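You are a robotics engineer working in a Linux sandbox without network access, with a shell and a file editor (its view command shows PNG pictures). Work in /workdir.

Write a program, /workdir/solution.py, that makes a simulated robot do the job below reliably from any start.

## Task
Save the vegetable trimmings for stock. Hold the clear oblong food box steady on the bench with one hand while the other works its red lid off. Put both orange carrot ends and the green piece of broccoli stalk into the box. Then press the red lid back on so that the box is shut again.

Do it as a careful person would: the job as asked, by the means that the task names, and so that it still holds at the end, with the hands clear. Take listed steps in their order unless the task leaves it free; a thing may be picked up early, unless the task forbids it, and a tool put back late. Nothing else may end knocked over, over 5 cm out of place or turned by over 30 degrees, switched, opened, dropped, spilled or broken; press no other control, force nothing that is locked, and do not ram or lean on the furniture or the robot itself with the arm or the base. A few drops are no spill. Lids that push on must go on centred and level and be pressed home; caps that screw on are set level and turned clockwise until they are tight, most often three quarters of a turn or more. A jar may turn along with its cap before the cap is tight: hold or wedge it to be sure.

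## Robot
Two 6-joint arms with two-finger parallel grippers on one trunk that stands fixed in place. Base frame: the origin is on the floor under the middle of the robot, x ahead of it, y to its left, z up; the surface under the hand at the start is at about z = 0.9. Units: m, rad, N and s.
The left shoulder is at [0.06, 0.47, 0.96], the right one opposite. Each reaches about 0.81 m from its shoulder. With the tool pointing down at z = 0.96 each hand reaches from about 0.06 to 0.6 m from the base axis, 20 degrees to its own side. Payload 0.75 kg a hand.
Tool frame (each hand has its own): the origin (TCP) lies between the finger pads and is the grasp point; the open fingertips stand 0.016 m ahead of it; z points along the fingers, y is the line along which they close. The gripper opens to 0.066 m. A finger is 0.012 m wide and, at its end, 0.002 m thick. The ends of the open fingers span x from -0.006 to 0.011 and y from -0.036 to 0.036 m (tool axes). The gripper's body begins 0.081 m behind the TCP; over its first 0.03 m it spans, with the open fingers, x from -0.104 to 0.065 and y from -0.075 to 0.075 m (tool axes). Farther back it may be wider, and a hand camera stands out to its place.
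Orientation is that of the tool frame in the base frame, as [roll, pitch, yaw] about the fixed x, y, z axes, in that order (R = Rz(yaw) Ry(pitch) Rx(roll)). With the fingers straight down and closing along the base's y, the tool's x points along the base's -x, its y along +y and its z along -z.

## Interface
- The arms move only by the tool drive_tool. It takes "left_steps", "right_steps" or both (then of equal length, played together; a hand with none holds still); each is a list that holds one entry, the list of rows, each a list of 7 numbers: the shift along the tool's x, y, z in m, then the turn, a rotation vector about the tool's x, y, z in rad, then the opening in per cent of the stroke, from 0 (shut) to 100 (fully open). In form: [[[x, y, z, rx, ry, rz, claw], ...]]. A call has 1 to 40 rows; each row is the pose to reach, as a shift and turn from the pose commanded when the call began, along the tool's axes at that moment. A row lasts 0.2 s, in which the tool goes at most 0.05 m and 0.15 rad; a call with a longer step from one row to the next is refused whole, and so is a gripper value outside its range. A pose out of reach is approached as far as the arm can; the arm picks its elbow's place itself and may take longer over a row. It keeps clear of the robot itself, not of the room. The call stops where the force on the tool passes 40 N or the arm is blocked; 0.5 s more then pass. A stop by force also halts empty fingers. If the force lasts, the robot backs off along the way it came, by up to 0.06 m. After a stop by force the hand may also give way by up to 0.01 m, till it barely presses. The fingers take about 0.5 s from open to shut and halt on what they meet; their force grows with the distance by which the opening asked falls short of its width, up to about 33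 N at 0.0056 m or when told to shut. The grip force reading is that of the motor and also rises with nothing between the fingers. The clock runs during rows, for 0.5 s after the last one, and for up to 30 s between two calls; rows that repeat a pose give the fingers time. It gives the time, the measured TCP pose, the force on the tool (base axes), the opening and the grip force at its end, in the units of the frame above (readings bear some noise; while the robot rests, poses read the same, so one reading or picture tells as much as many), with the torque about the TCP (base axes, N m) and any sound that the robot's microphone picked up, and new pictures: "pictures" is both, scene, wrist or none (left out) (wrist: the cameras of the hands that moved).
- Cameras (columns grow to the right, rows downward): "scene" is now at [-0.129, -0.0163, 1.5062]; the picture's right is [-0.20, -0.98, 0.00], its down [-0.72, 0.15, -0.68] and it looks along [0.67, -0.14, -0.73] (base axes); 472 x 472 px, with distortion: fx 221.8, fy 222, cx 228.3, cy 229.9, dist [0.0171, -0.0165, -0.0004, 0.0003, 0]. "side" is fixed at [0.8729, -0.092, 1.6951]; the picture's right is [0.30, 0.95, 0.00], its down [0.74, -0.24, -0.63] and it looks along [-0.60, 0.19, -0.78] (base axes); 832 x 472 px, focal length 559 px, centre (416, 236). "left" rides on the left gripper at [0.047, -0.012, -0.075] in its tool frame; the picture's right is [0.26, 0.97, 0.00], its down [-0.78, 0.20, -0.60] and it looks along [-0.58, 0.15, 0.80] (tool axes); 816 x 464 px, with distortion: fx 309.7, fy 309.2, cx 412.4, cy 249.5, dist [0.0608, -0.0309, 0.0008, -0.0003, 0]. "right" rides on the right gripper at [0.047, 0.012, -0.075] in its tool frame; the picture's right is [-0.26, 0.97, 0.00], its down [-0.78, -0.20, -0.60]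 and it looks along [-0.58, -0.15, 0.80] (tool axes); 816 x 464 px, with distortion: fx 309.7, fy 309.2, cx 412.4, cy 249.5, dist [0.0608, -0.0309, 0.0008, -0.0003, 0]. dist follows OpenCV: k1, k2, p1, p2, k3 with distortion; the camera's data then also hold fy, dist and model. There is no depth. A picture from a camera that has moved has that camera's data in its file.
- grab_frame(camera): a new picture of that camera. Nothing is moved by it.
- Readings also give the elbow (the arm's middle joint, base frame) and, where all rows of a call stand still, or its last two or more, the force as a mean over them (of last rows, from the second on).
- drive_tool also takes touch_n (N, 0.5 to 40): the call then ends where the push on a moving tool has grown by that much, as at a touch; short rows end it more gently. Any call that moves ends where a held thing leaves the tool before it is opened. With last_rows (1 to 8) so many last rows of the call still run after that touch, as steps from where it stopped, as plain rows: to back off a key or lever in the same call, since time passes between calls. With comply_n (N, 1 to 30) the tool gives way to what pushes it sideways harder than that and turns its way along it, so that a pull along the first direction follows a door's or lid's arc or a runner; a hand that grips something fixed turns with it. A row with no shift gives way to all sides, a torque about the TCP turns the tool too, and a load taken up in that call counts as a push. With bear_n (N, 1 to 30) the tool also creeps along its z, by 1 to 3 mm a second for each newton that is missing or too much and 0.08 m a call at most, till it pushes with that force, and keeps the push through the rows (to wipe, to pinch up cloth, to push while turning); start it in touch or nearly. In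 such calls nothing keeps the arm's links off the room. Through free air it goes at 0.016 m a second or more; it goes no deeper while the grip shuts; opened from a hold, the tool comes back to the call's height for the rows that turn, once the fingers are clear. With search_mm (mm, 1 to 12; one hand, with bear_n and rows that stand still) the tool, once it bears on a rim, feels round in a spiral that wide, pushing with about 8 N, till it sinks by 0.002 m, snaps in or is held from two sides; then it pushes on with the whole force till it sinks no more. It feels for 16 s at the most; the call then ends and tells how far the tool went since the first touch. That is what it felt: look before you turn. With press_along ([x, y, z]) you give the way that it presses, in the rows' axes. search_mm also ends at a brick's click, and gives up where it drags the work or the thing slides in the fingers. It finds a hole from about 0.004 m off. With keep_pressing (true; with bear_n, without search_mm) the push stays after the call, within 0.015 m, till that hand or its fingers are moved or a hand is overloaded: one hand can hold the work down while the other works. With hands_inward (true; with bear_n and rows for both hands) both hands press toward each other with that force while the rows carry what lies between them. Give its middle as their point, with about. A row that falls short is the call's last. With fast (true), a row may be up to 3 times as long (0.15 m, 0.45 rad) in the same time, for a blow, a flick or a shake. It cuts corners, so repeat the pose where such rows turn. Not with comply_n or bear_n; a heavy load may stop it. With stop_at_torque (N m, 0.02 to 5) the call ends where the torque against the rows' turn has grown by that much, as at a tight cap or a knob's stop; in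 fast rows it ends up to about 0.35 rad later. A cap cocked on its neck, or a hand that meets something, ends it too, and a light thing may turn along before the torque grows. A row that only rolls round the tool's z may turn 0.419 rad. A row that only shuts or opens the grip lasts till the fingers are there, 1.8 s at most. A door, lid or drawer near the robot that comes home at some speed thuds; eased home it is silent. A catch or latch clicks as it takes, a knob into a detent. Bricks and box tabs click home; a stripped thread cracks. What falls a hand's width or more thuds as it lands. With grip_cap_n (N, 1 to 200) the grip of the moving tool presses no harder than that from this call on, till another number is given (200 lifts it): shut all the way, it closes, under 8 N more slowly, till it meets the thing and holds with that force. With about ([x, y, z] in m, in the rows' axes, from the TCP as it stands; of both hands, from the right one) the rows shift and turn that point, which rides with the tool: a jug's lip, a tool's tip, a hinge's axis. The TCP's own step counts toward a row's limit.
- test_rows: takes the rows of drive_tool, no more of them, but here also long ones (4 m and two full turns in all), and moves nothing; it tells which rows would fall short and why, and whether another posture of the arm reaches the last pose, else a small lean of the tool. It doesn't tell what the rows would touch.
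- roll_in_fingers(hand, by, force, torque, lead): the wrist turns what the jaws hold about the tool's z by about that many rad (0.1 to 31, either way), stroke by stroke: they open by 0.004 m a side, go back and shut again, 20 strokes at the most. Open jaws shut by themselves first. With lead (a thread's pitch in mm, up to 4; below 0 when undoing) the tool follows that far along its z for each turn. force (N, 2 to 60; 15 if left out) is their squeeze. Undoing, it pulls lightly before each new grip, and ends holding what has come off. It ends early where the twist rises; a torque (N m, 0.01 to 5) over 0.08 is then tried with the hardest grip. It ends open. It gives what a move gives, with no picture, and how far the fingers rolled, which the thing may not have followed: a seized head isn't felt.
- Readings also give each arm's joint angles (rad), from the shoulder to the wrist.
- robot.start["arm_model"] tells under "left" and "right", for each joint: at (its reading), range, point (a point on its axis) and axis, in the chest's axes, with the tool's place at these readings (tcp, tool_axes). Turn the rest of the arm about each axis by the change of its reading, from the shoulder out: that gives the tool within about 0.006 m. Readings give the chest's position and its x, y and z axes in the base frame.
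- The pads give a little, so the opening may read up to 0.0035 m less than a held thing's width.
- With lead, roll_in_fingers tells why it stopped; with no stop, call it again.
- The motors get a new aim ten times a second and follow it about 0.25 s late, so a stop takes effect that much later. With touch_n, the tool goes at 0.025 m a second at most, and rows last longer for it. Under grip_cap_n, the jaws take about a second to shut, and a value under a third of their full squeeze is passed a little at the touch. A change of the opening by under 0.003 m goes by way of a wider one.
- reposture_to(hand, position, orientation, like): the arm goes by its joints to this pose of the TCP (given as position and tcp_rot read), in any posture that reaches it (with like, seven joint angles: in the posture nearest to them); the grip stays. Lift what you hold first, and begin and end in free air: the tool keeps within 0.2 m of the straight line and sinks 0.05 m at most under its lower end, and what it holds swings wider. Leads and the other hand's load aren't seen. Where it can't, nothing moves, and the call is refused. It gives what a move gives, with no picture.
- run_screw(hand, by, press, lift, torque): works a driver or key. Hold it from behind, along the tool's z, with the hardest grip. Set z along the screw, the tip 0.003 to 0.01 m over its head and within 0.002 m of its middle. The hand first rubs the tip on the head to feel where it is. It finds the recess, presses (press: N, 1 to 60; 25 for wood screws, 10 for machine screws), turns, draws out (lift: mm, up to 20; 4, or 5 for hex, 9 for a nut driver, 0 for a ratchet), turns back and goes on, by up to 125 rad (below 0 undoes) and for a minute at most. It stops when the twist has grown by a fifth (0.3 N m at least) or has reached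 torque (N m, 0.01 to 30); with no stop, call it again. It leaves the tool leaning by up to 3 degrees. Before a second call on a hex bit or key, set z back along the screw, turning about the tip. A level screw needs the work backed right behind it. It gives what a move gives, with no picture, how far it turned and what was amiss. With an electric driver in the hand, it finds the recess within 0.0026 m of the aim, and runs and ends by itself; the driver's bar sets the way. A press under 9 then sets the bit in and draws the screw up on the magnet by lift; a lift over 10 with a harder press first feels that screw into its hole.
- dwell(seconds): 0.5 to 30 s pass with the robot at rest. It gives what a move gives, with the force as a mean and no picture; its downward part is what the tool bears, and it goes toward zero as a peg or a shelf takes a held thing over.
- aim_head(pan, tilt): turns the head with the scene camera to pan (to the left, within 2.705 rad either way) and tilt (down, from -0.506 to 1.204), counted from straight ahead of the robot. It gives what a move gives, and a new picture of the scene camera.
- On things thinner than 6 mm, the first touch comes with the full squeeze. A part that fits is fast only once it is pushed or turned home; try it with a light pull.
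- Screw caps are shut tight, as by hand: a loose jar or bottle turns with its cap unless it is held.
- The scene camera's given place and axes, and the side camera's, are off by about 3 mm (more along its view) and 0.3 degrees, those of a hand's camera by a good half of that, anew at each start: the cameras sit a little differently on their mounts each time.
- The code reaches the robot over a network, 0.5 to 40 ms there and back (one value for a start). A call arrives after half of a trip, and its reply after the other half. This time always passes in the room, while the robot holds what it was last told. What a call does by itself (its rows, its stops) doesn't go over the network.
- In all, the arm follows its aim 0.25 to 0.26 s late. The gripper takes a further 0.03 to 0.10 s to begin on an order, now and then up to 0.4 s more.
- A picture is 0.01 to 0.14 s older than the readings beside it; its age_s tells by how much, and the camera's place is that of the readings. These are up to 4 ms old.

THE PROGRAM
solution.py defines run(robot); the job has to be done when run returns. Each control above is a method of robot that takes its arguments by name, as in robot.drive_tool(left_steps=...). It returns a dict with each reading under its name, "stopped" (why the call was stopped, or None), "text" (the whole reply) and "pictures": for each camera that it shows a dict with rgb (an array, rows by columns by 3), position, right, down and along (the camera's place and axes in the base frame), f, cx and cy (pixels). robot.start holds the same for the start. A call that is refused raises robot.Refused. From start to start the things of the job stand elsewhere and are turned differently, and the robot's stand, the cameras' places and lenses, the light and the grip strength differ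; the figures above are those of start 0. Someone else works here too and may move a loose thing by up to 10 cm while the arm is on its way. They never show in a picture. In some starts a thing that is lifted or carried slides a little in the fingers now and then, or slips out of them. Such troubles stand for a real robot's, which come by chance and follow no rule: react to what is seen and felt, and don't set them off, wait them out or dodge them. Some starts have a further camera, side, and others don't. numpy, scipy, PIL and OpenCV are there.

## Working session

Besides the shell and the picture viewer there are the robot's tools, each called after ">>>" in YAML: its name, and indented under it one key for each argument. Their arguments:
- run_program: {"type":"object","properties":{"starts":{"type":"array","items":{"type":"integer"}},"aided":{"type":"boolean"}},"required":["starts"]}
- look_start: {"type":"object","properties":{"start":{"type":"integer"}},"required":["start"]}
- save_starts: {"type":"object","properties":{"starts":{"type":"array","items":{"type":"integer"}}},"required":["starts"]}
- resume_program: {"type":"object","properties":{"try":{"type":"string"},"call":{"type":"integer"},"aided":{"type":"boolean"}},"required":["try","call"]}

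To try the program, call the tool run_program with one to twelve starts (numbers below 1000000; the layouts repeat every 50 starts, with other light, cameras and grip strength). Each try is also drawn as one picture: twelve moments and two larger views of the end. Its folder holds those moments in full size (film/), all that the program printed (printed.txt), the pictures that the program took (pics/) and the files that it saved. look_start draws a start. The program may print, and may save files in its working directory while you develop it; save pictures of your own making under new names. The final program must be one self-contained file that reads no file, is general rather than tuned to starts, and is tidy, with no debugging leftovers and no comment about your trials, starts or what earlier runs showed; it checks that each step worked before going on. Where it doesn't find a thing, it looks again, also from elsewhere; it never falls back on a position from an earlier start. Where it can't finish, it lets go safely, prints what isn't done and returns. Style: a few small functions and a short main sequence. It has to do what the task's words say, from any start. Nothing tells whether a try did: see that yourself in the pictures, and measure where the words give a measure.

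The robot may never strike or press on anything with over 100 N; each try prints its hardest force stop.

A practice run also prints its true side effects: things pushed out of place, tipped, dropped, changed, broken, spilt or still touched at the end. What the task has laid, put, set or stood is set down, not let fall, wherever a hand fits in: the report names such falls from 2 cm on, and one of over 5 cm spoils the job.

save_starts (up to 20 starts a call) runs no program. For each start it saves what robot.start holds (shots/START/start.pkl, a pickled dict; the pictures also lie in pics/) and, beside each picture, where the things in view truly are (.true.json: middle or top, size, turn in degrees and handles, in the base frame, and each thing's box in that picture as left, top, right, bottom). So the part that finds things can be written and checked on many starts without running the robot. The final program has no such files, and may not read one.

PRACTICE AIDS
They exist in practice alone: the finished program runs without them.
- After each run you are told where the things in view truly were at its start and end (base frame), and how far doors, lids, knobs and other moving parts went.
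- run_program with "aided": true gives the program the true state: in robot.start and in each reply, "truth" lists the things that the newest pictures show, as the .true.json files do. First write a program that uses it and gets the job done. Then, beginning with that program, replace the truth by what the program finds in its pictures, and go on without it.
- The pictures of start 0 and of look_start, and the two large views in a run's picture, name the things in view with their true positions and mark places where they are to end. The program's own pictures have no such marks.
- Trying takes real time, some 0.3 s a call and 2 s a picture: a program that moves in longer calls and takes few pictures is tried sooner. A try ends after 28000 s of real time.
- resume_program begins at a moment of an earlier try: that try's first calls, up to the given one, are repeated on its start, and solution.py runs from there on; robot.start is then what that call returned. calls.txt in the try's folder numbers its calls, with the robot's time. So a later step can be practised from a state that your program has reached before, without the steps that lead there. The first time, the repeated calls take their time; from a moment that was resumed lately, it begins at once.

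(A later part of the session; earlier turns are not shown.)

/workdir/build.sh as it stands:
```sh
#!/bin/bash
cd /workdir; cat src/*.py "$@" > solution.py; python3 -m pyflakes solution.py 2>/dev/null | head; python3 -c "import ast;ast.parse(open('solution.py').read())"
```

```bash
cd /workdir; cat src/f_trimmings.py src/g_lid.py src/h_main.py
```

```text
# ------------------------------------------------------------------------------ the trimmings

PLAY = 0.018     # the jaws open this much wider than what they take


def free_spots(stock, footprint, wish, swings_deg=(0,)):
    """The poses at which a footprint lies on bare bench, the nearest to wish first."""
    shifts = sorted(plan_grid(np.zeros(3), 0.3, 0.015).reshape(-1, 3), key=np.linalg.norm)
    for shift, swing in product(shifts, np.radians(swings_deg)):
        spot = wish.moved(shift, swing * UP)
        points = spot @ footprint
        if stock.room_at(points).min() > 0.025 and gap(stock.outside, points) > 0.035:
            yield spot


def width_in(thing, grasp):
    return np.ptp((grasp.inverse() @ thing.kind.points)[:, 1])


def room_for(grasp, thing, obstacles):
    points = hand_points(width_in(thing, grasp) + PLAY)
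    return gap(obstacles, np.vstack([(thing.pose @ grasp).backed(distance) @ points for distance in (0, 0.03)]))


def grasps_of(hand, thing, obstacles, most_tilt_deg):
    """The grasps, in the thing's frame, that the hand reaches and has room for; the most upright first."""
    ways = [range(0, 360, 15)] if thing.kind is CARROT else [(0, 180), (90, 270), (20, 160, 200, 340)]
    for headings, tilt in product(ways, range(0, most_tilt_deg + 1, 6)):
        rated = []
        for heading, roll in product(headings, (0, 180) if tilt <= 36 else (0,)):     # rolled, a camera hangs low
            grasp = Pose(0.0095 * UP, aim(heading, 90 - tilt, roll)).backed(-0.0055)
            place = thing.pose @ grasp
            room = hand.ease(place, place.backed(0.03)) > 0.05 and room_for(grasp, thing, obstacles)
            if room > 0.004:
                rated.append((100 * min(room, 0.02) - 0.4 * abs(hand.posture(place)[-1]), grasp))
        yield from best_first(rated)


def see_trimming(hand, thing):
    found = find_things(hand.look(), thing.kind, thing.pose.p[2], 0.002, slack=0.12)
    seen = nearest(found, thing.pose, 0.022)
    check(seen, f"the {thing.kind.name} is not where it was")
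    swing = 0 if thing.kind is CARROT else (seen.pose.yaw_deg - thing.pose.yaw_deg + 90) % 180 - 90
    return Thing(thing.kind, Pose(seen.pose.p, turn_deg(z=thing.pose.yaw_deg + swing)))


def pick(hand, thing, grasp):
    hand.rise()
    hand.opening = width_in(thing, grasp) + PLAY
    hand.travel((thing.pose @ grasp).backed(0.08))
    thing = see_trimming(hand, thing)
    hand.feel_down((thing.pose @ grasp).backed(0.03))
    thing = see_trimming(hand, thing)
    hand.go(thing.pose @ grasp, step=0.008)
    hand.jaws(0, force=12, rows=7)
    check(0.012 < hand.width < width_in(thing, grasp) + 0.005, f"the fingers have missed the {thing.kind.name}")
    hand.refuge = hand.pose.moved(0.001 * UP)
    hand.rise()
    check(hand.width > 0.012, f"the {thing.kind.name} has slipped out")


def carry_to(hand, place):
    hand.travel(place.moved((RIM + 0.01) * UP))
    hand.feel_down(place.moved(0.02 * UP))
    hand.go(place, step=0.005, touching=True)


def plan_drop(rig, load, inside):
    """Where in the box the right hand can let go of its load (points in its frame), clear of the rest."""
    points, rated = np.vstack([load, hand_points(rig.right.width + 0.01)]), []
    for x, lean, pitch in product(np.linspace(-0.036, 0.036, 7), range(-24, 25, 12), (0, 12)):
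        place = rig.box @ Pose([x, 0, 0], turn_deg(y=lean) @ aim(90, 90 - pitch))
        place = place.moved((BENCH + 0.007 - (place @ points)[:, 2].min()) * UP)
        room = gap(inside, place @ load) if inside else abs(x)
        while gap(inside, place @ points) < -0.002:
            place = place.moved(0.002 * UP)
        if wall_room(rig.box, place @ points) > 0.005:
            rated.append((room - place.p[2] - 0.0002 * (abs(lean) + pitch), place))
    return first((place for place in best_first(rated) if rig.right.ease(place, place.moved(RIM * UP)) > 0),
                 "the right hand cannot reach into the box")


def obstacles_round(rig, stock, thing):
    return [Thing(BOX, rig.box), Thing(LID, rig.lid)] + [other for other in stock.outside if other is not thing]


def plan_moves(rig, stock, things, keep_clear):
    """Ways to lay one of the things where the right hand can take it, and away from the points keep_clear."""
    for (hand, tilt), thing in product(((rig.right, 30), (rig.left, 48), (rig.right, 48)), things):
        obstacles = obstacles_round(rig, stock, thing)
        grasps = list(grasps_of(hand, thing, obstacles, tilt))
        for spot in free_spots(stock, thing.kind.points, thing.pose, (0, 30, -30, 60, -60, 90, -90)) if grasps else ():
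            laid = Thing(thing.kind, spot)
            if gap([laid], keep_clear) > 0.025 and any(grasps_of(rig.right, laid, obstacles, 30)):
                for grasp in grasps:
                    if hand.ease(spot @ grasp) > 0.05 and room_for(grasp, laid, obstacles) > 0.012:
                        yield hand, thing, grasp, spot


def draw_box_from(rig, things):
    """Makes room round trimmings that lie too close to the box, without taking it far from its place."""
    points = np.vstack([thing.pose @ thing.kind.points for thing in things])
    places = [rig.home @ Pose(turn_deg(z=heading) @ [0.028, 0, 0]) for heading in range(0, 360, 30)]
    place = max(places, key=lambda place: gap([Thing(BOX, place)], points))
    check(place.distance(rig.box) > 0.012, "a trimming lies where no hand can get at it")
    slide_box(rig, place)


def move_aside(rig, stock, things, keep_clear=np.zeros((1, 3))):
    plan = next(plan_moves(rig, stock, things, keep_clear), None)
    if not plan:
        return draw_box_from(rig, things)
    hand, thing, grasp, spot = plan
    if hand is rig.left:
        rig.right.rest()
    pick(hand, thing, grasp)
    carry_to(hand, (spot @ grasp).moved(0.002 * UP))
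    hand.release()


def put_in_box(rig, stock, thing, grasp):
    pick(rig.right, thing, grasp)
    see_box(rig)
    check(rig.right.width > 0.012, f"the {thing.kind.name} has slipped out")
    place = plan_drop(rig, grasp.inverse() @ thing.kind.points, stock.inside)
    carry_to(rig.right, place)
    rig.right.jaws(rig.right.width + 0.007)
    rig.right.refuge = None
    rig.stowed += 1
    rig.right.go(place.moved(RIM * UP), step=0.01, touching=True)


def fill_box(rig):
    for _ in range(9):
        stock = take_stock(rig)
        if not stock.outside:
            return
        things = sorted(stock.outside, key=lambda thing: thing.kind is STALK)
        plan = next(((thing, grasp) for thing in things
                     for grasp in grasps_of(rig.right, thing, obstacles_round(rig, stock, thing), 36)), None)
        if plan:
            put_in_box(rig, stock, *plan)
        else:
            move_aside(rig, stock, things)
    raise Trouble("the trimmings do not stay in the box")


# ------------------------------------------------------------------------------------ the lid

FRONT, BACK = 1, -1
HOOK = np.array([-0.083, -0.047, -0.017])     # the corner of the lid's skirt that goes over the rim first
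HOOK_PATH = (   # its place over the rim's corner in mm; how far the lid's right end and back edge are raised
    (-7, -7, 27, 7, 0), (-7, -7, 14, 7, 0), (-7, -7, 2, 7, 0),     # the left tab comes down beside the box,
    (6, -7, 2, 7, 0), (8, -7, 2, 0, 0),                            # meets it and lets the right tab down;
    (7, -7, -6, 0, 18), (7, 10, -6, 0, 18), (7, 11, -6, 0, 4))     # then the front skirt does the same
# A loose lid stands on its tabs and tips under the inner finger, so the outer one is held lower.
LOOSE_PINCH = Pose([-0.039, -0.0445, -0.006], turn_deg(x=15) @ aim(180, 65, 180))


def hold_on(side):
    """In the lid's frame: the fingers grip one long wall and the far corner, low and clear of the lid's tab."""
    return Pose([-0.0528, -0.0066 * side, 0.0068 - LID_SHUT], aim(22 * side, 35))


def pinch_on(side):
    """In the lid's frame: the fingers pinch its rim right over the wall that the other hand holds."""
    return Pose([-0.038, -0.0435 * side, -0.002], aim(180, 65, 180)).backed(-0.003)


def way_of_hold(lid, side):
    hold, points = lid @ hold_on(side), hand_points(STROKE)
    return np.vstack([hold.backed(distance) @ points for distance in (0, 0.01, 0.02, 0.03)])


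def in_the_way(stock, lid, side):
    return [thing for thing in stock.outside if gap([thing], way_of_hold(lid, side)) < 0.009]


def clear_the_way(rig):
    """Chooses the side from which the left hand holds the box, and lays aside the trimmings that lie there."""
    for _ in range(5):
        stock = take_stock(rig)
        rig.lid = lid = rig.box.moved(LID_SHUT * UP)
        ease = {side: rig.left.ease(lid @ hold_on(side), (lid @ hold_on(side)).backed(0.05)) for side in (FRONT, BACK)}
        side = best_first((30 * min(room, 0.06) - 9 * (room < 0) - len(in_the_way(stock, lid, side)), side)
                          for side, room in ease.items())[0]
        check(ease[side] > -0.06, "the left hand cannot reach the box")
        if not in_the_way(stock, lid, side):
            return stock, side
        move_aside(rig, stock, in_the_way(stock, lid, side), way_of_hold(lid, side))
    raise Trouble("the way to the box is not free")


def approach(hand, place, distances, tilt_spread=0.01):
    """Comes to a place in the lid's frame along the fingers, and looks at the lid at each of these distances."""
    lid = hand.rig.lid
    hand.travel((lid @ place).backed(distances[0]))
    for distance in (*distances[1:], 0):
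        last, lid = lid, see_lid(hand, lid, tilt_spread)
        check(lid.distance(last) < 0.015, "the lid has been moved")
        hand.go(hand.leaning((lid @ place).backed(distance)), step=0.008 if distance else 0.004, touching=not distance)


def hold_box(hand, side):
    approach(hand, hold_on(side), (0.12, 0.053, 0.033, 0.018))
    for force in (3, 14):
        hand.jaws(0.0515, force, rows=8)
        check(hand.width > 0.06, "the left hand has no hold on the box")


def pinch_lid(hand, pinch, tilt_spread=0.01):
    hand.rise()
    hand.opening = 0.03
    approach(hand, pinch, (0.08, 0.04, 0.018), tilt_spread)
    hand.jaws(0, force=5, rows=8)
    hand.jaws(0)
    check(0.007 < hand.width < 0.015, "the fingers have missed the lid's rim")
    hand.refuge = hand.pose


def grip_on_lid(hand, expected):
    """The hand's pose in the frame of the lid that it holds, as its camera sees it."""
    check(hand.width > 0.006, "the lid has slipped out")
    return see_lid(hand, hand.pose @ expected.inverse(), 0.08).inverse() @ hand.pose


def parking_place(rig, stock, pinch):
    return first((spot for spot in free_spots(stock, LID.points, rig.box @ Pose([0.21, 0, LID_LYING]))
                  if spot.distance(rig.box) > 0.19 and rig.right.ease(spot @ pinch, spot @ LOOSE_PINCH) > 0.1),
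                 "there is no free place for the lid")


def park_lid(hand, spot, pinch):
    """Lifts the pinched lid off the box and lays it on the bench."""
    for lift in (0.006, 0.014, 0.02):
        check(not hand.rig.shut, "the lid has not come off")
        hand.go(hand.pose.moved(lift * UP), step=0.004, touching=True)
    grip = grip_on_lid(hand, pinch)
    hand.refuge = spot @ grip
    hand.travel(hand.refuge.moved(0.02 * UP))
    hand.go((spot @ grip_on_lid(hand, grip)).moved(-0.001 * UP), step=0.004, touching=True)
    hand.rig.lid = spot
    hand.release()


def open_box(rig):
    if not rig.shut:
        return take_loose_lid_off(rig)
    stock, side = clear_the_way(rig)
    spot = parking_place(rig, stock, pinch_on(side))
    rig.right.rest()
    hold_box(rig.left, side)
    pinch_lid(rig.right, pinch_on(side))
    for _ in range(10):
        if rig.shut and rig.left.width > 0.056:
            rig.right.shove(0.003)
    park_lid(rig.right, spot, pinch_on(side))
    rig.left.release()


def take_loose_lid_off(rig):
    if find_lid(rig).p[2] > BENCH + LID_LYING + 0.012:
        spot = parking_place(rig, Stock([], [], bench_room(rig.overview(), rig.home)), LOOSE_PINCH)
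        pinch_lid(rig.right, LOOSE_PINCH, 0.05)
        park_lid(rig.right, spot, LOOSE_PINCH)


def hooked(box, x, y, z, end_deg, edge_deg):
    R = turn_deg(x=edge_deg, y=-end_deg)
    return box @ Pose(HOOK + (LID_SHUT + 0.01) * UP + np.array([x, y, z]) / 1000 - R @ HOOK, R)


def is_home(lid):
    rise = (lid @ oblong(*LID.half_sides, LID.radius)[0])[:, 2] - BENCH - LID_SHUT
    return rise.max() < 0.007 and rise.mean() > -0.003


def lay_lid_on(rig):
    """The skirt fits too closely to drop on. It is hooked over the rim at one end and one side, then levelled."""
    hand = rig.right
    see_box_at_home(rig)
    contents = trimmings_in(rig.overview(), rig.box)
    pinch_lid(hand, LOOSE_PINCH, 0.03)
    hand.rise()
    grip = grip_on_lid(hand, pinch_on(FRONT))
    hand.travel(hooked(rig.box, *HOOK_PATH[0]) @ grip)
    seen = trimmings_in(rig.view("scene"), rig.box)      # the lid hides the box from the hand's camera
    if contents and seen:
        check(any(nearest(contents, thing.pose, 0.012) for thing in seen), "the box has been moved")
    grip = grip_on_lid(hand, grip)
    for index, stage in enumerate(HOOK_PATH[1:]):
        hand.go(hooked(rig.box, *stage) @ grip, step=0.003, touching=index > 0)
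    rig.lid = hand.pose @ grip.inverse()
    hand.release()


def press_lid(rig):
    hand, middle = rig.right, Pose(-0.0035 * UP, aim(90, 90))
    hand.rise()
    hand.opening = 0
    hand.travel((rig.lid @ middle).backed(0.07))
    check(is_home(see_lid(hand, rig.lid, 0.05)), "the lid has not gone over the rim")
    approach(hand, middle, (0.06, 0.025))
    for count in range(9):
        if count < 3 or not rig.shut:
            hand.shove(-0.003)
    hand.go(hand.leaning(hand.pose.moved(0.03 * UP)), step=0.005, touching=True)
    hand.opening = STROKE
    hand.travel(rig.lid @ LID_LOOKOUTS["right"][1])
    check(is_home(see_lid(hand, rig.lid, 0.03)) and rig.shut, "the lid has not snapped home")


def shut_box(rig):
    if not rig.shut:
        take_loose_lid_off(rig)
        lay_lid_on(rig)
    press_lid(rig)
    see_box_at_home(rig)
    check(rig.shut, "the lid has come off again")


# ------------------------------------------------------------------------------------ the job

def let_go(rig):
    """Sets down what a hand carries and takes both hands away."""
    for hand in (rig.right, rig.left):
        hand.drive([hand.command] * 5)      # fingers that have lost their load get time to shut
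        if hand.refuge and hand.width > 0.006:
            if hand.refuge.distance(hand.pose) > 0.03:
                hand.travel(hand.refuge.moved(0.02 * UP))
            hand.go(hand.refuge, step=0.005, touching=True)
        hand.release()
        hand.rest()


def persist(rig, step, tries):
    """Runs a step till it works, letting go after each trouble."""
    for _ in range(tries):
        try:
            step(rig)
            return True
        except (Trouble, rig.robot.Refused) as trouble:
            print(f"{step.__name__}: {trouble}")
            if step is not let_go:
                persist(rig, let_go, 3)
    return False


def run(robot):
    rig = Rig(robot)
    steps = [(find_box, "find the box"), (open_box, "take the lid off"),
             (fill_box, "put the trimmings in"), (shut_box, "press the lid on")]
    for index, (step, _) in enumerate(steps):
        if not persist(rig, step, 8):
            print("Not done:", ", ".join(words for _, words in steps[index:]))
            return
    persist(rig, let_go, 3)
    print("The trimmings are in the box and the box is shut.")
```

```bash
cd /workdir; cat dev/trace.py; cat runs/054_start270/printed.txt; cat runs/054_start256/printed.txt; sed -n 20,80p runs/054_start256/calls.txt | cut -c1-200
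```

```text
# ---- dev tracing
import pickle as _pk, functools as _ft, time as _tm, traceback as _tb
np.set_printoptions(precision=4, suppress=True, linewidth=200)
_S = dict(calls=0, depth=0, views=[], pics=0)
def log(*a):
    with open('log.txt', 'a') as f: print('  ' * _S['depth'] + ' '.join(str(x) for x in a), file=f)
def _p(P): return '-' if P is None else '%s y%.1f t%.1f' % ((P.p * 1000).round(1), P.yaw_deg, np.degrees(np.arccos(min(1, abs(P.R[2, 2])))))
def _fmt(x):
    if isinstance(x, Pose): return _p(x)
    if isinstance(x, Thing): return x.kind.name[:3] + ' ' + _p(x.pose)
    if isinstance(x, Stock): return 'in[%s] out[%s]' % (_fmt(x.inside), _fmt(x.outside))
    if isinstance(x, (list, tuple)): return ', '.join(_fmt(y) for y in x)
    if isinstance(x, Hand): return x.name
    if isinstance(x, (int, float, str, np.floating)): return str(round(x, 4) if isinstance(x, float) else x)
    return ''
def _wrap(name, show=True):
    f = globals()[name]
    @_ft.wraps(f)
    def g(*a, **k):
        if show: log('>', name, _fmt(a))
        _S['depth'] += show; t = _tm.process_time()
        try: r = f(*a, **k)
        except Trouble as e:
            log('!! TROUBLE', e) if not hasattr(e, 'seen') else 0; e.seen = 1; raise
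        except Exception:
            log(_tb.format_exc()); raise
        finally: _S['depth'] -= show
        if r is not None or not show: log('=', name, _fmt(r), '(%.1fs)' % (_tm.process_time() - t) if _tm.process_time() - t > 2 else '')
        return r
    globals()[name] = g
for _n in 'find_box open_box fill_box shut_box let_go clear_the_way hold_box pinch_lid park_lid lay_lid_on slide_lid_home press_lid take_stock move_aside slide_box put_in_box pick carry_to take_loose_lid_off'.split():
    if _n in globals(): _wrap(_n)
for _n in 'trimmings_in spot_lid fit_lid fit_box see_trimming plan_drop parking_place grip_on_lid is_home'.split():
    if _n in globals(): _wrap(_n, False)
_call = Rig.call
def call(self, tool, **k):
    if tool == 'drive_tool' and _S.get('scene'): k['pictures'] = 'scene'
    r = _call(self, tool, **k); _S['calls'] += 1
    extra = [l for l in r['text'].split('\n') if 'heard' in l or 'short' in l or 'reach' in l]
    if r.get('stopped') or extra: log('   [%d] **' % _S['calls'], r.get('stopped') or '', extra)
    T = r.get('truth')
    if T and r.get('pictures'):
        T = [t for t in T if t['name'] in ('lid', 'food box', 'carrot end', 'broccoli stalk')]
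        s = ' | '.join('%s %s y%d t%d' % (t['name'][:3], (np.array(t['centre']) * 1000).round().astype(int), t['yaw'], t['tilt']) for t in T)
        if s != _S.get('truth'): log('   [%d] TRUE' % _S['calls'], s)
        _S['truth'] = s
    return r
Rig.call = call
_go = Hand.go
def go(self, goal, step=0.03, touching=False):
    q0 = self.q; _go(self, goal, step, touching); w = goal.way_to(self.pose)
    _S.setdefault('moves', []).append(dict(call=_S['calls'], hand=self.name, q0=q0, q=self.q, cmd=self.chain.solve(self.command, self.q), goal=self.posture(goal), step=step, touching=touching, width=self.width, tips=self.pose.p, sag=self.sag))
    _pk.dump(_S['moves'], open('moves.pkl', 'wb'))
    if step < 0.012 or np.abs(w[:3]).max() > 0.008: log('[%d] go' % _S['calls'], self.name, (goal.p * 1000).round(), 'off', (w[:3] * 1000).round(1), np.degrees(w[3:]).round(1), 'q', self.q[2:].round(2), 'w', self.width)
Hand.go = go
_jaws = Hand.jaws
def jaws(self, *a, **k):
    _jaws(self, *a, **k); log('[%d] jaws' % _S['calls'], self.name, _fmt(a), k, '->', self.width, self.reading('grip_force'))
Hand.jaws = jaws
_shove = Hand.shove
def shove(self, s):
    _shove(self, s); log('[%d] shove' % _S['calls'], _p(self.pose), self.reading('ft_force'), self.rig.left.width)
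Hand.shove = shove
_learn = Hand.learn_errors
def learn(self, *a):
    m = _learn(self, *a); log('errors', self.name, np.degrees(self.errors[:6]).round(1), (self.errors[6:] * 1000).round(1), 'miss %.1f' % m, 'mount %.2f' % self.mount_share); return m
Hand.learn_errors = learn
_look = Hand.look
def look(self):
    v = _look(self); _S['views'].append(dict(call=_S['calls'], hand=self.name, cam=(v.pose.p, v.pose.R), pose=(self.pose.p, self.pose.R), width=self.width, truth=self.rig.reply.get('truth'),
        box=None if self.rig.box is None else (self.rig.box.p, self.rig.box.R), lid=None if self.rig.lid is None else (self.rig.lid.p, self.rig.lid.R), shut=self.rig.shut))
    _pk.dump(_S['views'], open('views.pkl', 'wb')); log('[%d] look' % _S['calls'], self.name); return v
Hand.look = look

_persist = persist
def persist(rig, step, tries):
    if step is not let_go:
        H = lambda h: dict(errors=h.errors, mount=None if h.mount is None else (h.mount.p, h.mount.R), share=h.mount_share, sag=h.sag, opening=h.opening, command=(h.command.p, h.command.R))
        P = lambda p: None if p is None else (p.p, p.R)
        _pk.dump(dict(left=H(rig.left), right=H(rig.right), box=P(rig.box), lid=P(rig.lid), shut=rig.shut, stowed=rig.stowed, home=P(rig.home), start={k: rig.robot.start[k] for k in ('arm_model', 'chest position', 'chest axes')}), open('state_%s_%d.pkl' % (step.__name__, _S['calls']), 'wb'))
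    return _persist(rig, step, tries)
def restore(robot, path):
    d = _pk.load(open(path, 'rb')); robot.start.update(d['start']); rig = Rig(robot)
    for h in (rig.left, rig.right):
        e = d[h.name]; h.errors, h.mount_share, h.sag, h.opening = e['errors'], e['share'], e['sag'], e['opening']
        h.mount = e['mount'] and Pose(*e['mount']); h.command = h.chain.forward(h.q + h.sag)[0]
    rig.box, rig.lid, rig.shut, rig.stowed = Pose(*d['box']), Pose(*d['lid']), d['shut'], d['stowed']
    rig.home = Pose(*d.get('home', d['box']))
    return rig
find_box: the views of the lid do not agree
find_box: the views of the lid do not agree
find_box: the views of the lid do not agree
The trimmings are in the box and the box is shut.
open_box: a move was stopped in row 7 (right hand): the force on the tool passed its limit at 40 N (the readings are from after the stop); the commanded pose is now the measured one
open_box: a move was stopped in row 6 (right hand): the force on the tool passed its limit at 40 N (the readings are from after the stop); the commanded pose is now the measured one
The trimmings are in the box and the box is shut.
20 42.7 s drive_tool
21 42.7 s grab_frame
22 45.6 s drive_tool
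23 45.6 s grab_frame
24 48.3 s drive_tool
25 48.4 s grab_frame
26 52.7 s drive_tool
27 53.4 s drive_tool
28 53.5 s grab_frame
29 54.5 s drive_tool
30 55.5 s drive_tool
31 56.4 s drive_tool
32 57.4 s drive_tool
33 58.3 s drive_tool
34 58.4 s grab_frame
35 60.4 s drive_tool
36 61.9 s drive_tool
37 63.2 s drive_tool
38 65.2 s drive_tool
39 66.3 s drive_tool
40 69.3 s drive_tool
41 70.8 s drive_tool
42 72.0 s drive_tool
43 74.7 s drive_tool
44 74.8 s grab_frame
45 77.4 s drive_tool
46 77.5 s grab_frame
47 81.7 s drive_tool
48 82.5 s drive_tool
49 82.5 s grab_frame
50 83.6 s drive_tool
51 84.5 s drive_tool
52 85.4 s drive_tool
53 86.4 s drive_tool
54 87.3 s drive_tool
55 87.4 s grab_frame
56 89.3 s drive_tool
57 90.8 s drive_tool
58 92.2 s drive_tool
59 94.1 s drive_tool
60 95.5 s drive_tool
61 98.4 s drive_tool
62 100.0 s drive_tool
63 101.1 s drive_tool
64 103.8 s drive_tool
65 103.9 s grab_frame
66 106.5 s drive_tool
67 106.5 s grab_frame
68 110.8 s drive_tool
69 111.6 s drive_tool
70 111.6 s grab_frame
71 112.7 s drive_tool
72 113.4 s drive_tool
73 114.4 s drive_tool
74 115.3 s drive_tool
75 116.2 s drive_tool
76 117.2 s drive_tool
77 117.2 s grab_frame
78 118.5 s drive_tool
79 122.8 s drive_tool
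80 125.0 s drive_tool
```

```bash
cd /workdir; ./build.sh dev/trace.py; ls runs/054_start256 runs/054_start256/pics | head -80; cat runs/054_start256/result.txt 2>/dev/null
```

```text
runs/054_start256:
calls.txt
film
film.png
pics
printed.txt
solution.py

runs/054_start256/pics:
000_left.json
000_left.png
000_right.json
000_right.png
000_scene.json
000_scene.png
000_side.json
000_side.png
002_scene.json
002_scene.png
004_right.json
004_right.png
006_right.json
006_right.png
009_right.json
009_right.png
012_right.json
012_right.png
014_right.json
014_right.png
018_left.json
018_left.png
021_left.json
021_left.png
023_left.json
023_left.png
026_scene.json
026_scene.png
028_right.json
028_right.png
031_scene.json
031_scene.png
035_right.json
035_right.png
041_right.json
041_right.png
054_right.json
054_right.png
057_scene.json
057_scene.png
061_right.json
061_right.png
067_right.json
067_right.png
080_right.json
080_right.png
083_scene.json
083_scene.png
086_right.json
086_right.png
094_right.json
094_right.png
114_right.json
114_right.png
116_scene.json
116_scene.png
119_left.json
119_left.png
122_left.json
122_left.png
124_left.json
124_left.png
126_left.json
126_left.png
132_right.json
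132_right.png
134_right.json
134_right.png
136_right.json
136_right.png
150_right.json
```

>>> run_program:
  starts: [256,270]
  aided: true

```text
start 256: the program ran to its end; ended at 415 s after 297 calls; force stops 1, the hardest at 40 N; side effects: none; picture: runs/055_start256/film.png
truly, at the start (base frame, m): food box middle [0.36, -0.187, 0.93], turned -90.0 degrees; carrot end middle [0.481, -0.169, 0.908], turned -54.0 degrees; broccoli stalk middle [0.397, -0.065, 0.909], turned 52.0 degrees; carrot end middle [0.483, 0.038, 0.908], turned -114.0 degrees; lid middle [0.36, -0.187, 0.959], turned -90.0 degrees; worn scouring pad middle [0.6, 0.45, 0.905]; sponge middle [0.585, 0.253, 0.916]
truly, at the end (base frame, m): food box middle [0.34, -0.187, 0.93], turned -91.0 degrees; carrot end middle [0.34, -0.151, 0.912], turned -83.0 degrees; broccoli stalk middle [0.333, -0.193, 0.913], turned 89.0 degrees; carrot end middle [0.33, -0.238, 0.912], turned -166.0 degrees; lid middle [0.34, -0.187, 0.959], turned -91.0 degrees; coffee mug middle [0.58, -0.477, 0.947], turned 110.0 degrees; worn scouring pad middle [0.6, 0.45, 0.905]; sponge middle [0.585, 0.253, 0.916]
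truly, parts that move: dial turns from 0 (shut) to 355 (open) degrees: 0 at the start, 0 to 0 on the way, 0 at the end; top drawer slides from 0 (shut) to 420 (open) mm: 0 at the start, 0 to 0 on the way, 0 at the end; left cupboard door turns from 0 (shut) to 95 (open) degrees: 0 at the start, 0 to 0 on the way, 0 at the end; middle drawer slides from 0 (shut) to 420 (open) mm: 0 at the start, 0 to 0 on the way, 0 at the end
open_box: a move was stopped in row 5 (right hand): the force on the tool passed its limit at 40 N (the readings are from after the stop); the commanded pose is now the measured one
fill_box: the broccoli stalk is not where it was
The trimmings are in the box and the box is shut.

start 270: the program ran to its end; ended at 459 s after 310 calls; force stops 0; side effects: none; picture: runs/055_start270/film.png
truly, at the start (base frame, m): food box middle [0.31, -0.117, 0.93], turned -90.0 degrees; carrot end middle [0.447, -0.168, 0.908], turned 124.0 degrees; broccoli stalk middle [0.383, 0.161, 0.909], turned -160.0 degrees; carrot end middle [0.391, 0.017, 0.908], turned 112.0 degrees; lid middle [0.31, -0.117, 0.959], turned -90.0 degrees; coffee mug middle [0.53, -0.407, 0.947], turned 110.0 degrees; dirty plate middle [0.625, 0.103, 0.912], turned -90.0 degrees; sponge middle [0.535, 0.323, 0.916]
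truly, at the end (base frame, m): food box middle [0.319, -0.126, 0.93], turned -89.0 degrees; carrot end middle [0.314, -0.089, 0.912], turned 95.0 degrees; broccoli stalk middle [0.31, -0.131, 0.918], turned 89.0 degrees; carrot end middle [0.306, -0.17, 0.912], turned 60.0 degrees; coffee mug middle [0.53, -0.407, 0.947], turned 110.0 degrees; worn scouring pad middle [0.55, 0.5, 0.905]; sponge middle [0.535, 0.323, 0.916]; lid middle [0.319, -0.126, 0.959], turned -89.0 degrees; saucepan lid middle [0.682, -0.428, 1.015], turned 115.0 degrees; saucepan middle [0.647, -0.353, 0.949], turned 115.0 degrees
truly, parts that move: dial turns from 0 (shut) to 355 (open) degrees: 0 at the start, 0 to 0 on the way, 0 at the end; top drawer slides from 0 (shut) to 420 (open) mm: 0 at the start, 0 to 0 on the way, 0 at the end; left cupboard door turns from 0 (shut) to 95 (open) degrees: 0 at the start, 0 to 0 on the way, 0 at the end; middle drawer slides from 0 (shut) to 420 (open) mm: 0 at the start, 0 to 0 on the way, 0 at the end
find_box: the views of the lid do not agree
find_box: the views of the lid do not agree
The trimmings are in the box and the box is shut.
```

```bash
cd /workdir; sed -n 1,130p runs/055_start256/log.txt | cut -c1-260
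```

```text
> find_box 
     [2] TRUE foo [ 360 -187  930] y-90 t0 | car [ 481 -169  908] y-54 t0 | bro [397 -65 909] y52 t0 | car [483  38 908] y-114 t0 | lid [ 360 -187  959] y-90 t0
  = spot_lid [ 364.1 -186.2  968.3] y-89.9 t0.0 
  [4] look right
  = fit_lid [ 368.7 -190.6  967.3] y-87.9 t2.7 
  errors right [-0.4 -0.4  0.1  1.6 -0.9  1.8] [-2.4 -2.7 -0.9] miss 0.5 mount 1.00
  [6] look right
  = fit_lid [ 362.3 -183.3  970.7] y-89.1 t1.0 
  errors right [-1.  -0.7  0.3  2.6 -0.4  1.5] [ 1.5 -1.3 -1.5] miss 1.1 mount 1.00
  [8] look right
  = fit_lid [ 362.5 -186.4  965.2] y-89.8 t0.9 
  errors right [-1.1 -0.3 -0.2  3.  -0.2  1.5] [ 2.2 -2.8 -0.4] miss 1.5 mount 1.00
  [10] look right
  = fit_lid [ 363.7 -186.1  967.3] y-89.7 t0.5 
  errors right [-1.1 -0.5  0.   3.  -0.3  1.4] [ 2.4 -2.3 -0.1] miss 1.4 mount 1.00
  [12] look right
  = fit_lid [ 364.1 -186.6  967.9] y-89.9 t1.3 
  errors right [-1.1 -0.5  0.   3.1 -0.2  1.5] [ 2.9 -2.5 -0.2] miss 1.5 mount 1.00
  [14] go left [ 364.  -26. 1058.] off [  1.2  -1.1 -16.2] [2.2 0.6 0.1] q [ 0.92  0.33  1.3  -0.68] w 0.066
  [15] look left
  = fit_lid [ 362.  -194.4  974.6] y-87.7 t3.1 
  errors left [ 0.1 -0.1 -0.1 -2.2  0.9 -1.9] [ 1.1 -0.   0.5] miss 0.3 mount 0.82
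  [17] look left
  = fit_lid [ 365.7 -186.6  969.6] y-89.5 t0.5 
  errors left [ 0.2 -0.2  0.5 -2.1  0.3 -2.1] [1.2 0.5 1.4] miss 0.5 mount 1.00
  [19] look left
  = fit_lid [ 363.5 -184.1  969.8] y-89.6 t0.2 
  errors left [ 0.3 -0.5  0.9 -2.2  0.  -2.1] [ 2.6 -0.4  1.1] miss 1.1 mount 1.00
  = spot_lid [ 363.9 -186.2  968.3] y-89.6 t0.0 
> open_box 
  > clear_the_way 
    > take_stock 
      [23] look right
      = fit_lid [ 364.2 -186.2  969.1] y-89.9 t0.4 
      = trimmings_in car [ 489.1 -167.2  900. ] y0.0 t0.0, bro [405.9 -60.1 899.1] y-128.0 t0.0 
      = trimmings_in car [ 490.2 -167.6  900. ] y-0.0 t0.0, bro [403.1 -63.3 900. ] y-133.3 t0.0, car [490.9  41.  900. ] y-0.0 t0.0 
    = take_stock in[] out[car [ 490.2 -167.6  900. ] y-0.0 t0.0, bro [403.1 -63.3 900. ] y-133.3 t0.0, car [490.9  41.  900. ] y-0.0 t0.0] 
    > move_aside , in[] out[car [ 490.2 -167.6  900. ] y-0.0 t0.0, bro [403.1 -63.3 900. ] y-133.3 t0.0, car [490.9  41.  900. ] y-0.0 t0.0], bro [403.1 -63.3 900. ] y-133.3 t0.0, 
      > pick right, bro [403.1 -63.3 900. ] y-133.3 t0.0, [-1.6 -0.6  4.3] y20.0 t18.0
        [28] look right
        = see_trimming bro [408.3 -49.6 883.4] y-134.2 t0.0 
        [29] go right [397. -79. 971.] off [-0.5 -0.8 -3. ] [-0.2  0.1  0.1] q [ 1.38  0.06  1.13 -0.4 ] w 0.052
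        [30] go right [399. -74. 960.] off [-0.2 -0.4 -0.1] [ 0.1  0.  -0.2] q [ 1.38  0.06  1.1  -0.39] w 0.052
        [31] go right [400. -70. 949.] off [-0.2 -0.5 -0.2] [-0.1  0.1 -0.1] q [ 1.37  0.06  1.08 -0.39] w 0.052
        [32] go right [402. -65. 938.] off [-0.2  0.3 -0.5] [0.  0.1 0.1] q [ 1.37  0.06  1.06 -0.39] w 0.052
        [33] go right [404. -61. 927.] off [0.9 1.7 2.5] [ 0.4 -0.5  0.2] q [ 1.37  0.06  1.03 -0.38] w 0.052
        [34] go right [405. -56. 916.] off [-0.3 -0.2 -0.7] [-0.4 -0.2 -0.2] q [ 1.37  0.05  1.02 -0.36] w 0.052
        [35] look right
        = see_trimming bro [416.6 -40.7 881.5] y-141.4 t0.0 
           [36] ** stopped in row 5 (right hand): the force on the tool passed its limit at 40 N (the readings are from after the stop); the commanded pose is now the measured one []
        !! TROUBLE a move was stopped in row 5 (right hand): the force on the tool passed its limit at 40 N (the readings are from after the stop); the commanded pose is now the measured one
> let_go 
  [38] jaws right 0.061 {} -> 0.061 0.1
  [39] go right [408. -57. 952.] off [ 0.2 -1.2  4.5] [ 0.4 -0.3 -0.2] q [ 1.31  0.01  1.1  -0.21] w 0.061
  [43] jaws left 0.075 {} -> 0.066 0.1
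> open_box 
  > clear_the_way 
    > take_stock 
      [45] look right
      = fit_lid [ 364.  -186.   968.8] y-89.8 t0.4 
      = trimmings_in car [ 488.5 -166.9  900. ] y0.0 t0.0 
      = trimmings_in car [ 490.3 -167.3  900. ] y0.0 t0.0, bro [402.6 -63.3 899.9] y-128.8 t0.0, car [491.   41.2 900. ] y-0.0 t0.0 
    = take_stock in[] out[car [ 490.3 -167.3  900. ] y0.0 t0.0, bro [402.6 -63.3 899.9] y-128.8 t0.0, car [491.   41.2 900. ] y-0.0 t0.0] 
    > move_aside , in[] out[car [ 490.3 -167.3  900. ] y0.0 t0.0, bro [402.6 -63.3 899.9] y-128.8 t0.0, car [491.   41.2 900. ] y-0.0 t0.0], bro [402.6 -63.3 899.9] y-128.8 t0.0, 
      > pick right, bro [402.6 -63.3 899.9] y-128.8 t0.0, [-1.6 -0.6  4.3] y20.0 t18.0
        [48] go right [ 395.  -85. 1005.] off [-8.7  3.6 -0.3] [-1.  -0.1  0.2] q [ 1.29  0.06  1.26 -0.46] w 0.052
        [50] look right
        = see_trimming bro [409.  -46.  880.4] y-137.6 t0.0 
        [51] go right [397. -79. 970.] off [-0.3 -0.2 -1.4] [ 0.2 -0.2  0.3] q [ 1.37  0.08  1.13 -0.47] w 0.052
        [52] go right [399. -74. 958.] off [-0.3 -1.3 -1.5] [-0.2  0.2 -0.1] q [ 1.37  0.07  1.11 -0.43] w 0.052
        [53] go right [401. -68. 947.] off [0.7 0.1 2.2] [ 0.1 -0.2 -0.4] q [ 1.36  0.06  1.09 -0.39] w 0.052
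        [54] go right [402. -63. 936.] off [-1.1 -0.  -1.2] [-0.3  0.2  0.5] q [ 1.36  0.05  1.06 -0.37] w 0.052
        [55] go right [404. -58. 924.] off [-0.7 -0.2 -0.6] [ 0.2 -0.2 -0.2] q [ 1.38  0.04  1.02 -0.32] w 0.052
        [56] go right [405. -53. 913.] off [-0.8 -1.9 -3.6] [-0.4  0.6  0. ] q [ 1.36  0.03  1.01 -0.29] w 0.052
        [57] look right
        = see_trimming bro [404.4 -60.1 898.5] y-129.3 t0.0 
        [58] go right [405. -59. 903.] off [1.2 0.6 2.9] [ 0.1 -0.2 -0.4] q [ 1.38  0.09  0.99 -0.48] w 0.052
        [59] jaws right 0 {'force': 12, 'rows': 7} -> 0.0202 10.1
      > carry_to right, [493.2 -61.7 906.2] y-108.8 t18.0
        [63] go right [494. -62. 964.] off [ 0.7 -0.5  0.4] [-0.2  0.2 -0.2] q [ 0.95  0.12  1.22 -0.6 ] w 0.0202
        [64] go right [494. -62. 951.] off [-0.   0.5  0.9] [-0.  -0.1 -0.1] q [ 0.95  0.12  1.23 -0.6 ] w 0.0202
        [65] go right [493. -62. 939.] off [-0.7 -0.1 -0.9] [ 0.1 -0.1 -0.1] q [ 0.95  0.12  1.23 -0.6 ] w 0.0202
        [66] go right [493. -62. 926.] off [-0.2 -0.7 -0.1] [ 0.1 -0.   0.2] q [ 0.93  0.11  1.25 -0.6 ] w 0.0202
        [67] go right [493. -62. 906.] off [0.3 0.4 0.4] [ 0.1  0.2 -0.2] q [ 0.97  0.12  1.2  -0.6 ] w 0.0202
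      [68] jaws right 0.0292 {} -> 0.0294 0.3
      [69] go right [489. -76. 953.] off [-0.1 -0.2  1.3] [ 0.2  0.1 -0.1] q [ 0.95  0.12  1.3  -0.6 ] w 0.0292
    > take_stock 
         [72] TRUE foo [ 360 -187  930] y-90 t0 | car [ 481 -169  908] y-54 t0 | bro [486 -70 909] y71 t0 | car [483  38 908] y-114 t0 | lid [ 360 -187  959] y-90 t0
      [72] look right
      = fit_lid [ 364.3 -186.   968.6] y-89.9 t0.4 
      = trimmings_in car [ 488.6 -166.9  900.1] y0.0 t0.0 
      = trimmings_in car [ 490.2 -167.6  900. ] y-0.0 t0.0, bro [493.9 -67.6 899.9] y-109.3 t0.0, car [490.9  41.  900. ] y-0.0 t0.0 
    = take_stock in[] out[car [ 490.2 -167.6  900. ] y-0.0 t0.0, bro [493.9 -67.6 899.9] y-109.3 t0.0, car [490.9  41.  900. ] y-0.0 t0.0] 
  = clear_the_way in[] out[car [ 490.2 -167.6  900. ] y-0.0 t0.0, bro [493.9 -67.6 899.9] y-109.3 t0.0, car [490.9  41.  900. ] y-0.0 t0.0], 1 
  = parking_place [ 379.8 -426.   927. ] y-89.9 t0.0 
  > hold_box left, 1
    [75] go left [ 321.  -42. 1005.] off [ -0.8   0.2 -16.2] [ 1.7  0.6 -0.4] q [ 1.73  0.42  0.26 -0.41] w 0.066
    [77] look left
    = fit_lid [ 365.8 -184.9  969.1] y-89.7 t0.1 
    [78] go left [342. -92. 938.] off [-1.   0.9 -3. ] [ 0.1 -0.1  0.1] q [ 1.59  0.62  0.15 -0.59] w 0.066
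    [79] look left
    = fit_lid [ 364.6 -183.1  970.5] y-89.7 t0.2 
    [80] go left [ 348. -105.  928.] off [ 0.2 -0.4  0.2] [0.1 0.5 0.3] q [ 1.51  0.55  0.16 -0.52] w 0.066
    [81] look left
    = fit_lid [ 364.8 -183.2  970.8] y-89.4 t0.2 
    [82] go left [ 352. -117.  920.] off [-0.4  1.1 -0.7] [ 0.1 -0.1  0. ] q [ 1.47  0.52  0.15 -0.49] w 0.066
    [83] look left
    = fit_lid [ 365.2 -183.3  970.9] y-89.2 t0.1 
    [84] go left [ 358. -131.  910.] off [-0.3 -0.3  0.2] [-0.2 -0.4 -0. ] q [ 1.39  0.46  0.16 -0.43] w 0.066
    [85] jaws left 0.0515, 3 {'rows': 8} -> 0.0654 2.4
    [86] jaws left 0.0515, 14 {'rows': 8} -> 0.0648 12.4
  > pinch_lid right, [-39.3 -43.5  -4.7] y-180.0 t25.0
       [88] TRUE foo [ 361 -192  930] y-91 t0 | car [ 481 -169  908] y-54 t0 | bro [486 -70 909] y71 t0 | car [483  38 908] y-114 t0 | lid [ 361 -192  959] y-91 t0
    [88] look right
    = fit_lid [ 365.9 -191.2  969. ] y-90.5 t0.3 
    [89] go right [ 323. -168. 1001.] off [ 0.3  1.  -0.1] [ 0.1  0.3 -0. ] q [1.85 0.32 1.1  2.1 ] w 0.03
       [90] TRUE foo [ 361 -193  930] y-91 t0 | car [ 481 -169  908] y-54 t0 | bro [486 -70 909] y71 t0 | car [483  38 908] y-114 t0 | lid [ 361 -193  959] y-91 t0
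    [90] look right
    = fit_lid [ 365.8 -191.4  969.3] y-90.5 t0.4 
    [91] go right [ 323. -159.  981.] off [0.1 0.1 0.6] [ 0.1 -0.  -0.2] q [1.88 0.33 1.03 2.1 ] w 0.03
    [92] look right
    = fit_lid [ 366.  -192.   969.9] y-90.5 t0.4 
    [93] go right [ 323. -152.  965.] off [ 1.4 -0.8  3. ] [ 0.4 -0.3 -0.2] q [1.9  0.34 0.98 2.09] w 0.0298
    [94] jaws right 0 {'force': 5, 'rows': 8} -> 0.0184 3.1
    [95] jaws right 0 {} -> 0.0108 27.6
  [96] shove [ 324.1 -152.5  968.3] y89.6 t25.2 [-9.0, -6.9, 0.3] 0.064
  [97] shove [ 324.  -152.5  968.2] y89.3 t24.9 [-6.9, -8.8, -1.1] 0.064
  [98] shove [ 324.  -152.7  968.2] y89.2 t24.5 [-10.7, -11.1, -6.5] 0.064
  [99] shove [ 323.8 -152.6  968.4] y89.2 t24.3 [-10.5, -12.2, -8.0] 0.064
     [100] **  ['heard: pop']
```

```bash
cd /workdir; sed -n 1,110p runs/055_start270/log.txt | cut -c1-260
```

```text
> find_box 
     [3] TRUE foo [ 310 -117  930] y-90 t0 | car [ 447 -168  908] y124 t0 | bro [383 161 909] y-160 t0 | car [391  17 908] y112 t0 | lid [ 310 -117  959] y-90 t0
  = spot_lid [ 313.6 -118.1  968.2] y-90.6 t0.0 
  [5] look right
  = fit_lid [ 297.4 -109.6  963.9] y-89.9 t6.8 
  errors right [ 1.3 -0.1  0.  -5.8 -0.2  0.8] [-5.4  2.1 -0.2] miss 0.9 mount 1.00
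  [7] look right
  = fit_lid [ 311.7 -118.   970.1] y-90.3 t1.0 
  errors right [ 1.  -0.1 -0.1 -5.1  0.3  0.5] [-2.4  3.9 -1.2] miss 1.6 mount 1.00
  [9] look right
  = fit_lid [ 311.7 -120.1  964.7] y-90.6 t0.3 
  errors right [ 0.8  0.1 -0.6 -4.5  0.7  0.4] [-0.9  3.4 -1.2] miss 2.1 mount 1.00
  [11] look right
  = fit_lid [ 311.9 -118.8  967.5] y-91.3 t0.6 
  errors right [ 0.5 -0.1 -0.3 -4.4  0.4 -0.1] [-1.4  4.7 -1. ] miss 2.1 mount 1.00
  [13] look right
  = fit_lid [ 313.6 -118.3  967.5] y-90.5 t0.7 
  errors right [ 0.6 -0.2 -0.3 -4.4  0.4 -0.1] [-1.1  4.7 -0.9] miss 2.1 mount 1.00
  [16] look left
  = fit_lid [ 313.5 -117.9  950.1] y-89.6 t2.9 
  errors left [-0.6 -0.8 -0.3  2.  -0.1 -1.4] [1.8 4.8 0.2] miss 0.6 mount 0.00
  [18] look left
  = fit_lid [ 318.  -113.8  968.6] y-89.1 t0.6 
  errors left [-0.4 -0.1 -0.6  2.5 -1.  -2.3] [0.6 9.4 1.7] miss 1.9 mount 0.99
  [20] look left
  = fit_lid [ 312.  -115.   967.8] y-90.6 t0.4 
  errors left [-0.4 -0.5  0.1  2.8 -1.5 -2.3] [2.5 7.4 2. ] miss 3.4 mount 0.99
  !! TROUBLE the views of the lid do not agree
> let_go 
  [22] jaws right 0.075 {} -> 0.066 0.0
  [24] jaws left 0.075 {} -> 0.066 0.0
> find_box 
  = spot_lid [ 313.2 -118.2  968.2] y-90.2 t0.0 
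  [28] look right
  = fit_lid [ 314.4 -116.2  968.3] y-90.6 t1.5 
  errors right [ 0.9 -0.2  0.1 -4.8 -0.4 -0.1] [-4.  -0.2 -0.5] miss 0.8 mount 1.00
  [30] look right
  = fit_lid [ 312.3 -120.5  969.9] y-90.0 t0.7 
  errors right [ 1.  -0.1 -0.2 -4.7 -0.   0.1] [-1.9  1.  -1.5] miss 1.0 mount 1.00
  [32] look right
  = fit_lid [ 312.8 -121.4  966.1] y-90.5 t0.7 
  errors right [ 1.1 -0.  -0.6 -4.3  0.6  0.3] [ 1.3  1.7 -1.9] miss 1.5 mount 1.00
  [34] look right
  = fit_lid [ 311.7 -119.2  967.6] y-90.7 t0.6 
  errors right [ 0.9 -0.3 -0.1 -4.2  0.3 -0.1] [ 1.1  2.9 -1.4] miss 1.9 mount 1.00
  [36] look right
  = fit_lid [ 313.  -117.6  967.3] y-90.1 t0.6 
  errors right [ 0.9 -0.3 -0.  -4.2  0.3 -0.2] [ 1.1  3.  -1. ] miss 1.9 mount 1.00
  [38] go left [ 314.   42. 1058.] off [-11.7  -8.2  -3.9] [ 1.1  0.4 -0.3] q [ 1.4   0.3   1.16 -0.67] w 0.066
  [39] look left
  = fit_lid [ 313.9 -121.8  967.3] y-90.4 t0.5 
  errors left [-0.4 -1.  -0.4  1.9  0.  -1.1] [1.1 4.3 0.5] miss 0.4 mount 0.99
  [41] look left
  = fit_lid [ 316.5 -115.   971.5] y-89.2 t0.4 
  errors left [-0.3 -0.4 -0.3  2.4 -0.8 -1.7] [0.6 7.  1.7] miss 1.7 mount 0.99
  [43] look left
  = fit_lid [ 310.3 -115.4  967.8] y-90.4 t0.7 
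  errors left [-0.4 -0.6  0.5  2.9 -1.6 -2.1] [1.5 6.3 2.1] miss 3.2 mount 0.99
  !! TROUBLE the views of the lid do not agree
> let_go 
  [45] jaws right 0.075 {} -> 0.066 0.2
  [47] jaws left 0.075 {} -> 0.066 0.0
> find_box 
  = spot_lid [ 313.3 -118.3  968.1] y-90.3 t0.0 
  [51] look right
  = fit_lid [ 313.2 -116.7  968. ] y-90.0 t1.8 
  errors right [ 0.9 -0.2  0.1 -4.8 -0.5  0.1] [-4.2 -0.3 -0.6] miss 0.8 mount 1.00
  [53] look right
  = fit_lid [ 312.5 -119.8  969.2] y-90.0 t0.8 
  errors right [ 0.9 -0.1 -0.2 -4.7 -0.1  0.2] [-2.7  1.  -1.2] miss 1.0 mount 1.00
  [55] look right
  = fit_lid [ 313.4 -121.5  967.2] y-90.5 t0.9 
  errors right [ 1.1 -0.1 -0.4 -4.5  0.5  0.6] [ 1.1  2.  -1.5] miss 1.4 mount 1.00
  [57] look right
  = fit_lid [ 311.7 -119.   967.6] y-91.0 t0.6 
  errors right [ 0.9 -0.3 -0.1 -4.4  0.3  0.1] [ 0.9  3.1 -1. ] miss 1.4 mount 1.00
  [59] look right
  = fit_lid [ 312.7 -117.9  966.9] y-90.4 t0.4 
  errors right [ 0.8 -0.3 -0.  -4.3  0.2 -0. ] [ 0.7  3.5 -0.8] miss 1.5 mount 1.00
  [62] look left
  = fit_lid [ 313.  -120.7  966.9] y-90.0 t0.2 
  errors left [-0.4 -0.9 -0.4  2.  -0.2 -1.4] [1.3 4.1 0.4] miss 0.4 mount 0.99
  [64] look left
  = fit_lid [ 315.8 -116.2  971.7] y-89.4 t0.6 
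  errors left [-0.5 -0.3 -0.3  2.7 -0.9 -2.2] [1.  6.6 1.6] miss 1.3 mount 0.99
  [66] look left
  = fit_lid [ 310.2 -116.5  968.7] y-90.6 t0.3 
  errors left [-0.5 -0.4  0.3  3.1 -1.7 -2.5] [1.5 7.2 2.4] miss 2.2 mount 0.99
  = spot_lid [ 313.5 -118.2  968.2] y-90.4 t0.0 
> open_box 
  > clear_the_way 
    > take_stock 
      [70] look right
      = fit_lid [ 312.8 -115.8  967.8] y-90.3 t0.5 
      = trimmings_in car [ 452.1 -167.9  900.1] y0.0 t0.0 
      = trimmings_in car [ 453.  -169.   900.1] y0.0 t0.0, car [397.5  16.1 900. ] y-0.0 t0.0, bro [389.6 160.2 899.9] y-160.1 t0.0 
    = take_stock in[] out[car [ 453.  -169.   900.1] y0.0 t0.0, car [397.5  16.1 900. ] y-0.0 t0.0, bro [389.6 160.2 899.9] y-160.1 t0.0] 
    > move_aside , in[] out[car [ 453.  -169.   900.1] y0.0 t0.0, car [397.5  16.1 900. ] y-0.0 t0.0, bro [389.6 160.2 899.9] y-160.1 t0.0], car [397.5  16.1 900. ] y-0.0 t0.0, 
      > pick right, car [397.5  16.1 900. ] y-0.0 t0.0, [0.8 1.5 4.3] y-120.0 t18.0
        [73] go right [ 386.   -4. 1005.] off [-8.6  3.7 -0.8] [-0.7  0.1 -0. ] q [ 0.96  0.1   1.35 -0.08] w 0.0501
        [75] look right
        = see_trimming car [399.4  15.7 897. ] y-0.0 t0.0 
        [76] go right [391.   1. 969.] off [ 0.  -0.4 -2.5] [-0.   0.1 -0.2] q [ 1.06  0.11  1.22 -0.11] w 0.0501
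        [77] go right [392.   4. 956.] off [1.1 0.6 0.1] [ 0.1 -0.1 -0.2] q [ 1.06  0.11  1.19 -0.11] w 0.0501
        [78] go right [394.   6. 943.] off [-0.2 -0.9 -0.2] [ 0.1 -0.2 -0. ] q [ 1.08  0.11  1.16 -0.11] w 0.0501
        [79] go right [396.   9. 930.] off [ 0.7  0.4 -0.8] [-0.1  0.1 -0. ] q [ 1.07  0.11  1.14 -0.11] w 0.0501
        [80] look right
        = see_trimming car [397.2  17.1 900.1] y-0.0 t0.0 
        [81] go right [398.  19. 904.] off [-1.3  2.4  2.3] [ 0.2 -0.2  0.3] q [ 1.06  0.11  1.09 -0.11] w 0.0501
        [82] jaws right 0 {'force': 12, 'rows': 7} -> 0.0306 9.6
```

```bash
cd /workdir; cat show.py | head -40; python3 show.py v/a.png 2 0.8 055_start256:28,35,50,57
```

```text
exec(open('/workdir/dev/o2.py').read())
# show.py out cols scale run:call ...
ims=[]
for a in sys.argv[4:]:
    r,cs=a.split(':'); r=glob.glob(f'runs/{r}')[0]; V=views(r)
    for c in cs.split(','):
        f=files(r)[int(c)]
        v=mkview(V[int(c)]) if int(c) in V else View(load(f)); im=bgr(v)
        for k in(CARROT,STALK):
            for th in find_things(v,k,BENCH): dots(im,v,th.pose@k.points,(255,0,0))
        d=V.get(int(c))
        if d and d['box'] and not d['shut']: dots(im,v,Pose(*d['box'])@box_edges(0)[0],(0,0,255))
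        sc=float(sys.argv[3]); ims.append(label(cv2.resize(im,None,fx=sc,fy=sc,interpolation=cv2.INTER_AREA if sc<1 else cv2.INTER_CUBIC),r[5:]+' '+c))
grid(ims,int(sys.argv[2]),sys.argv[1])
```

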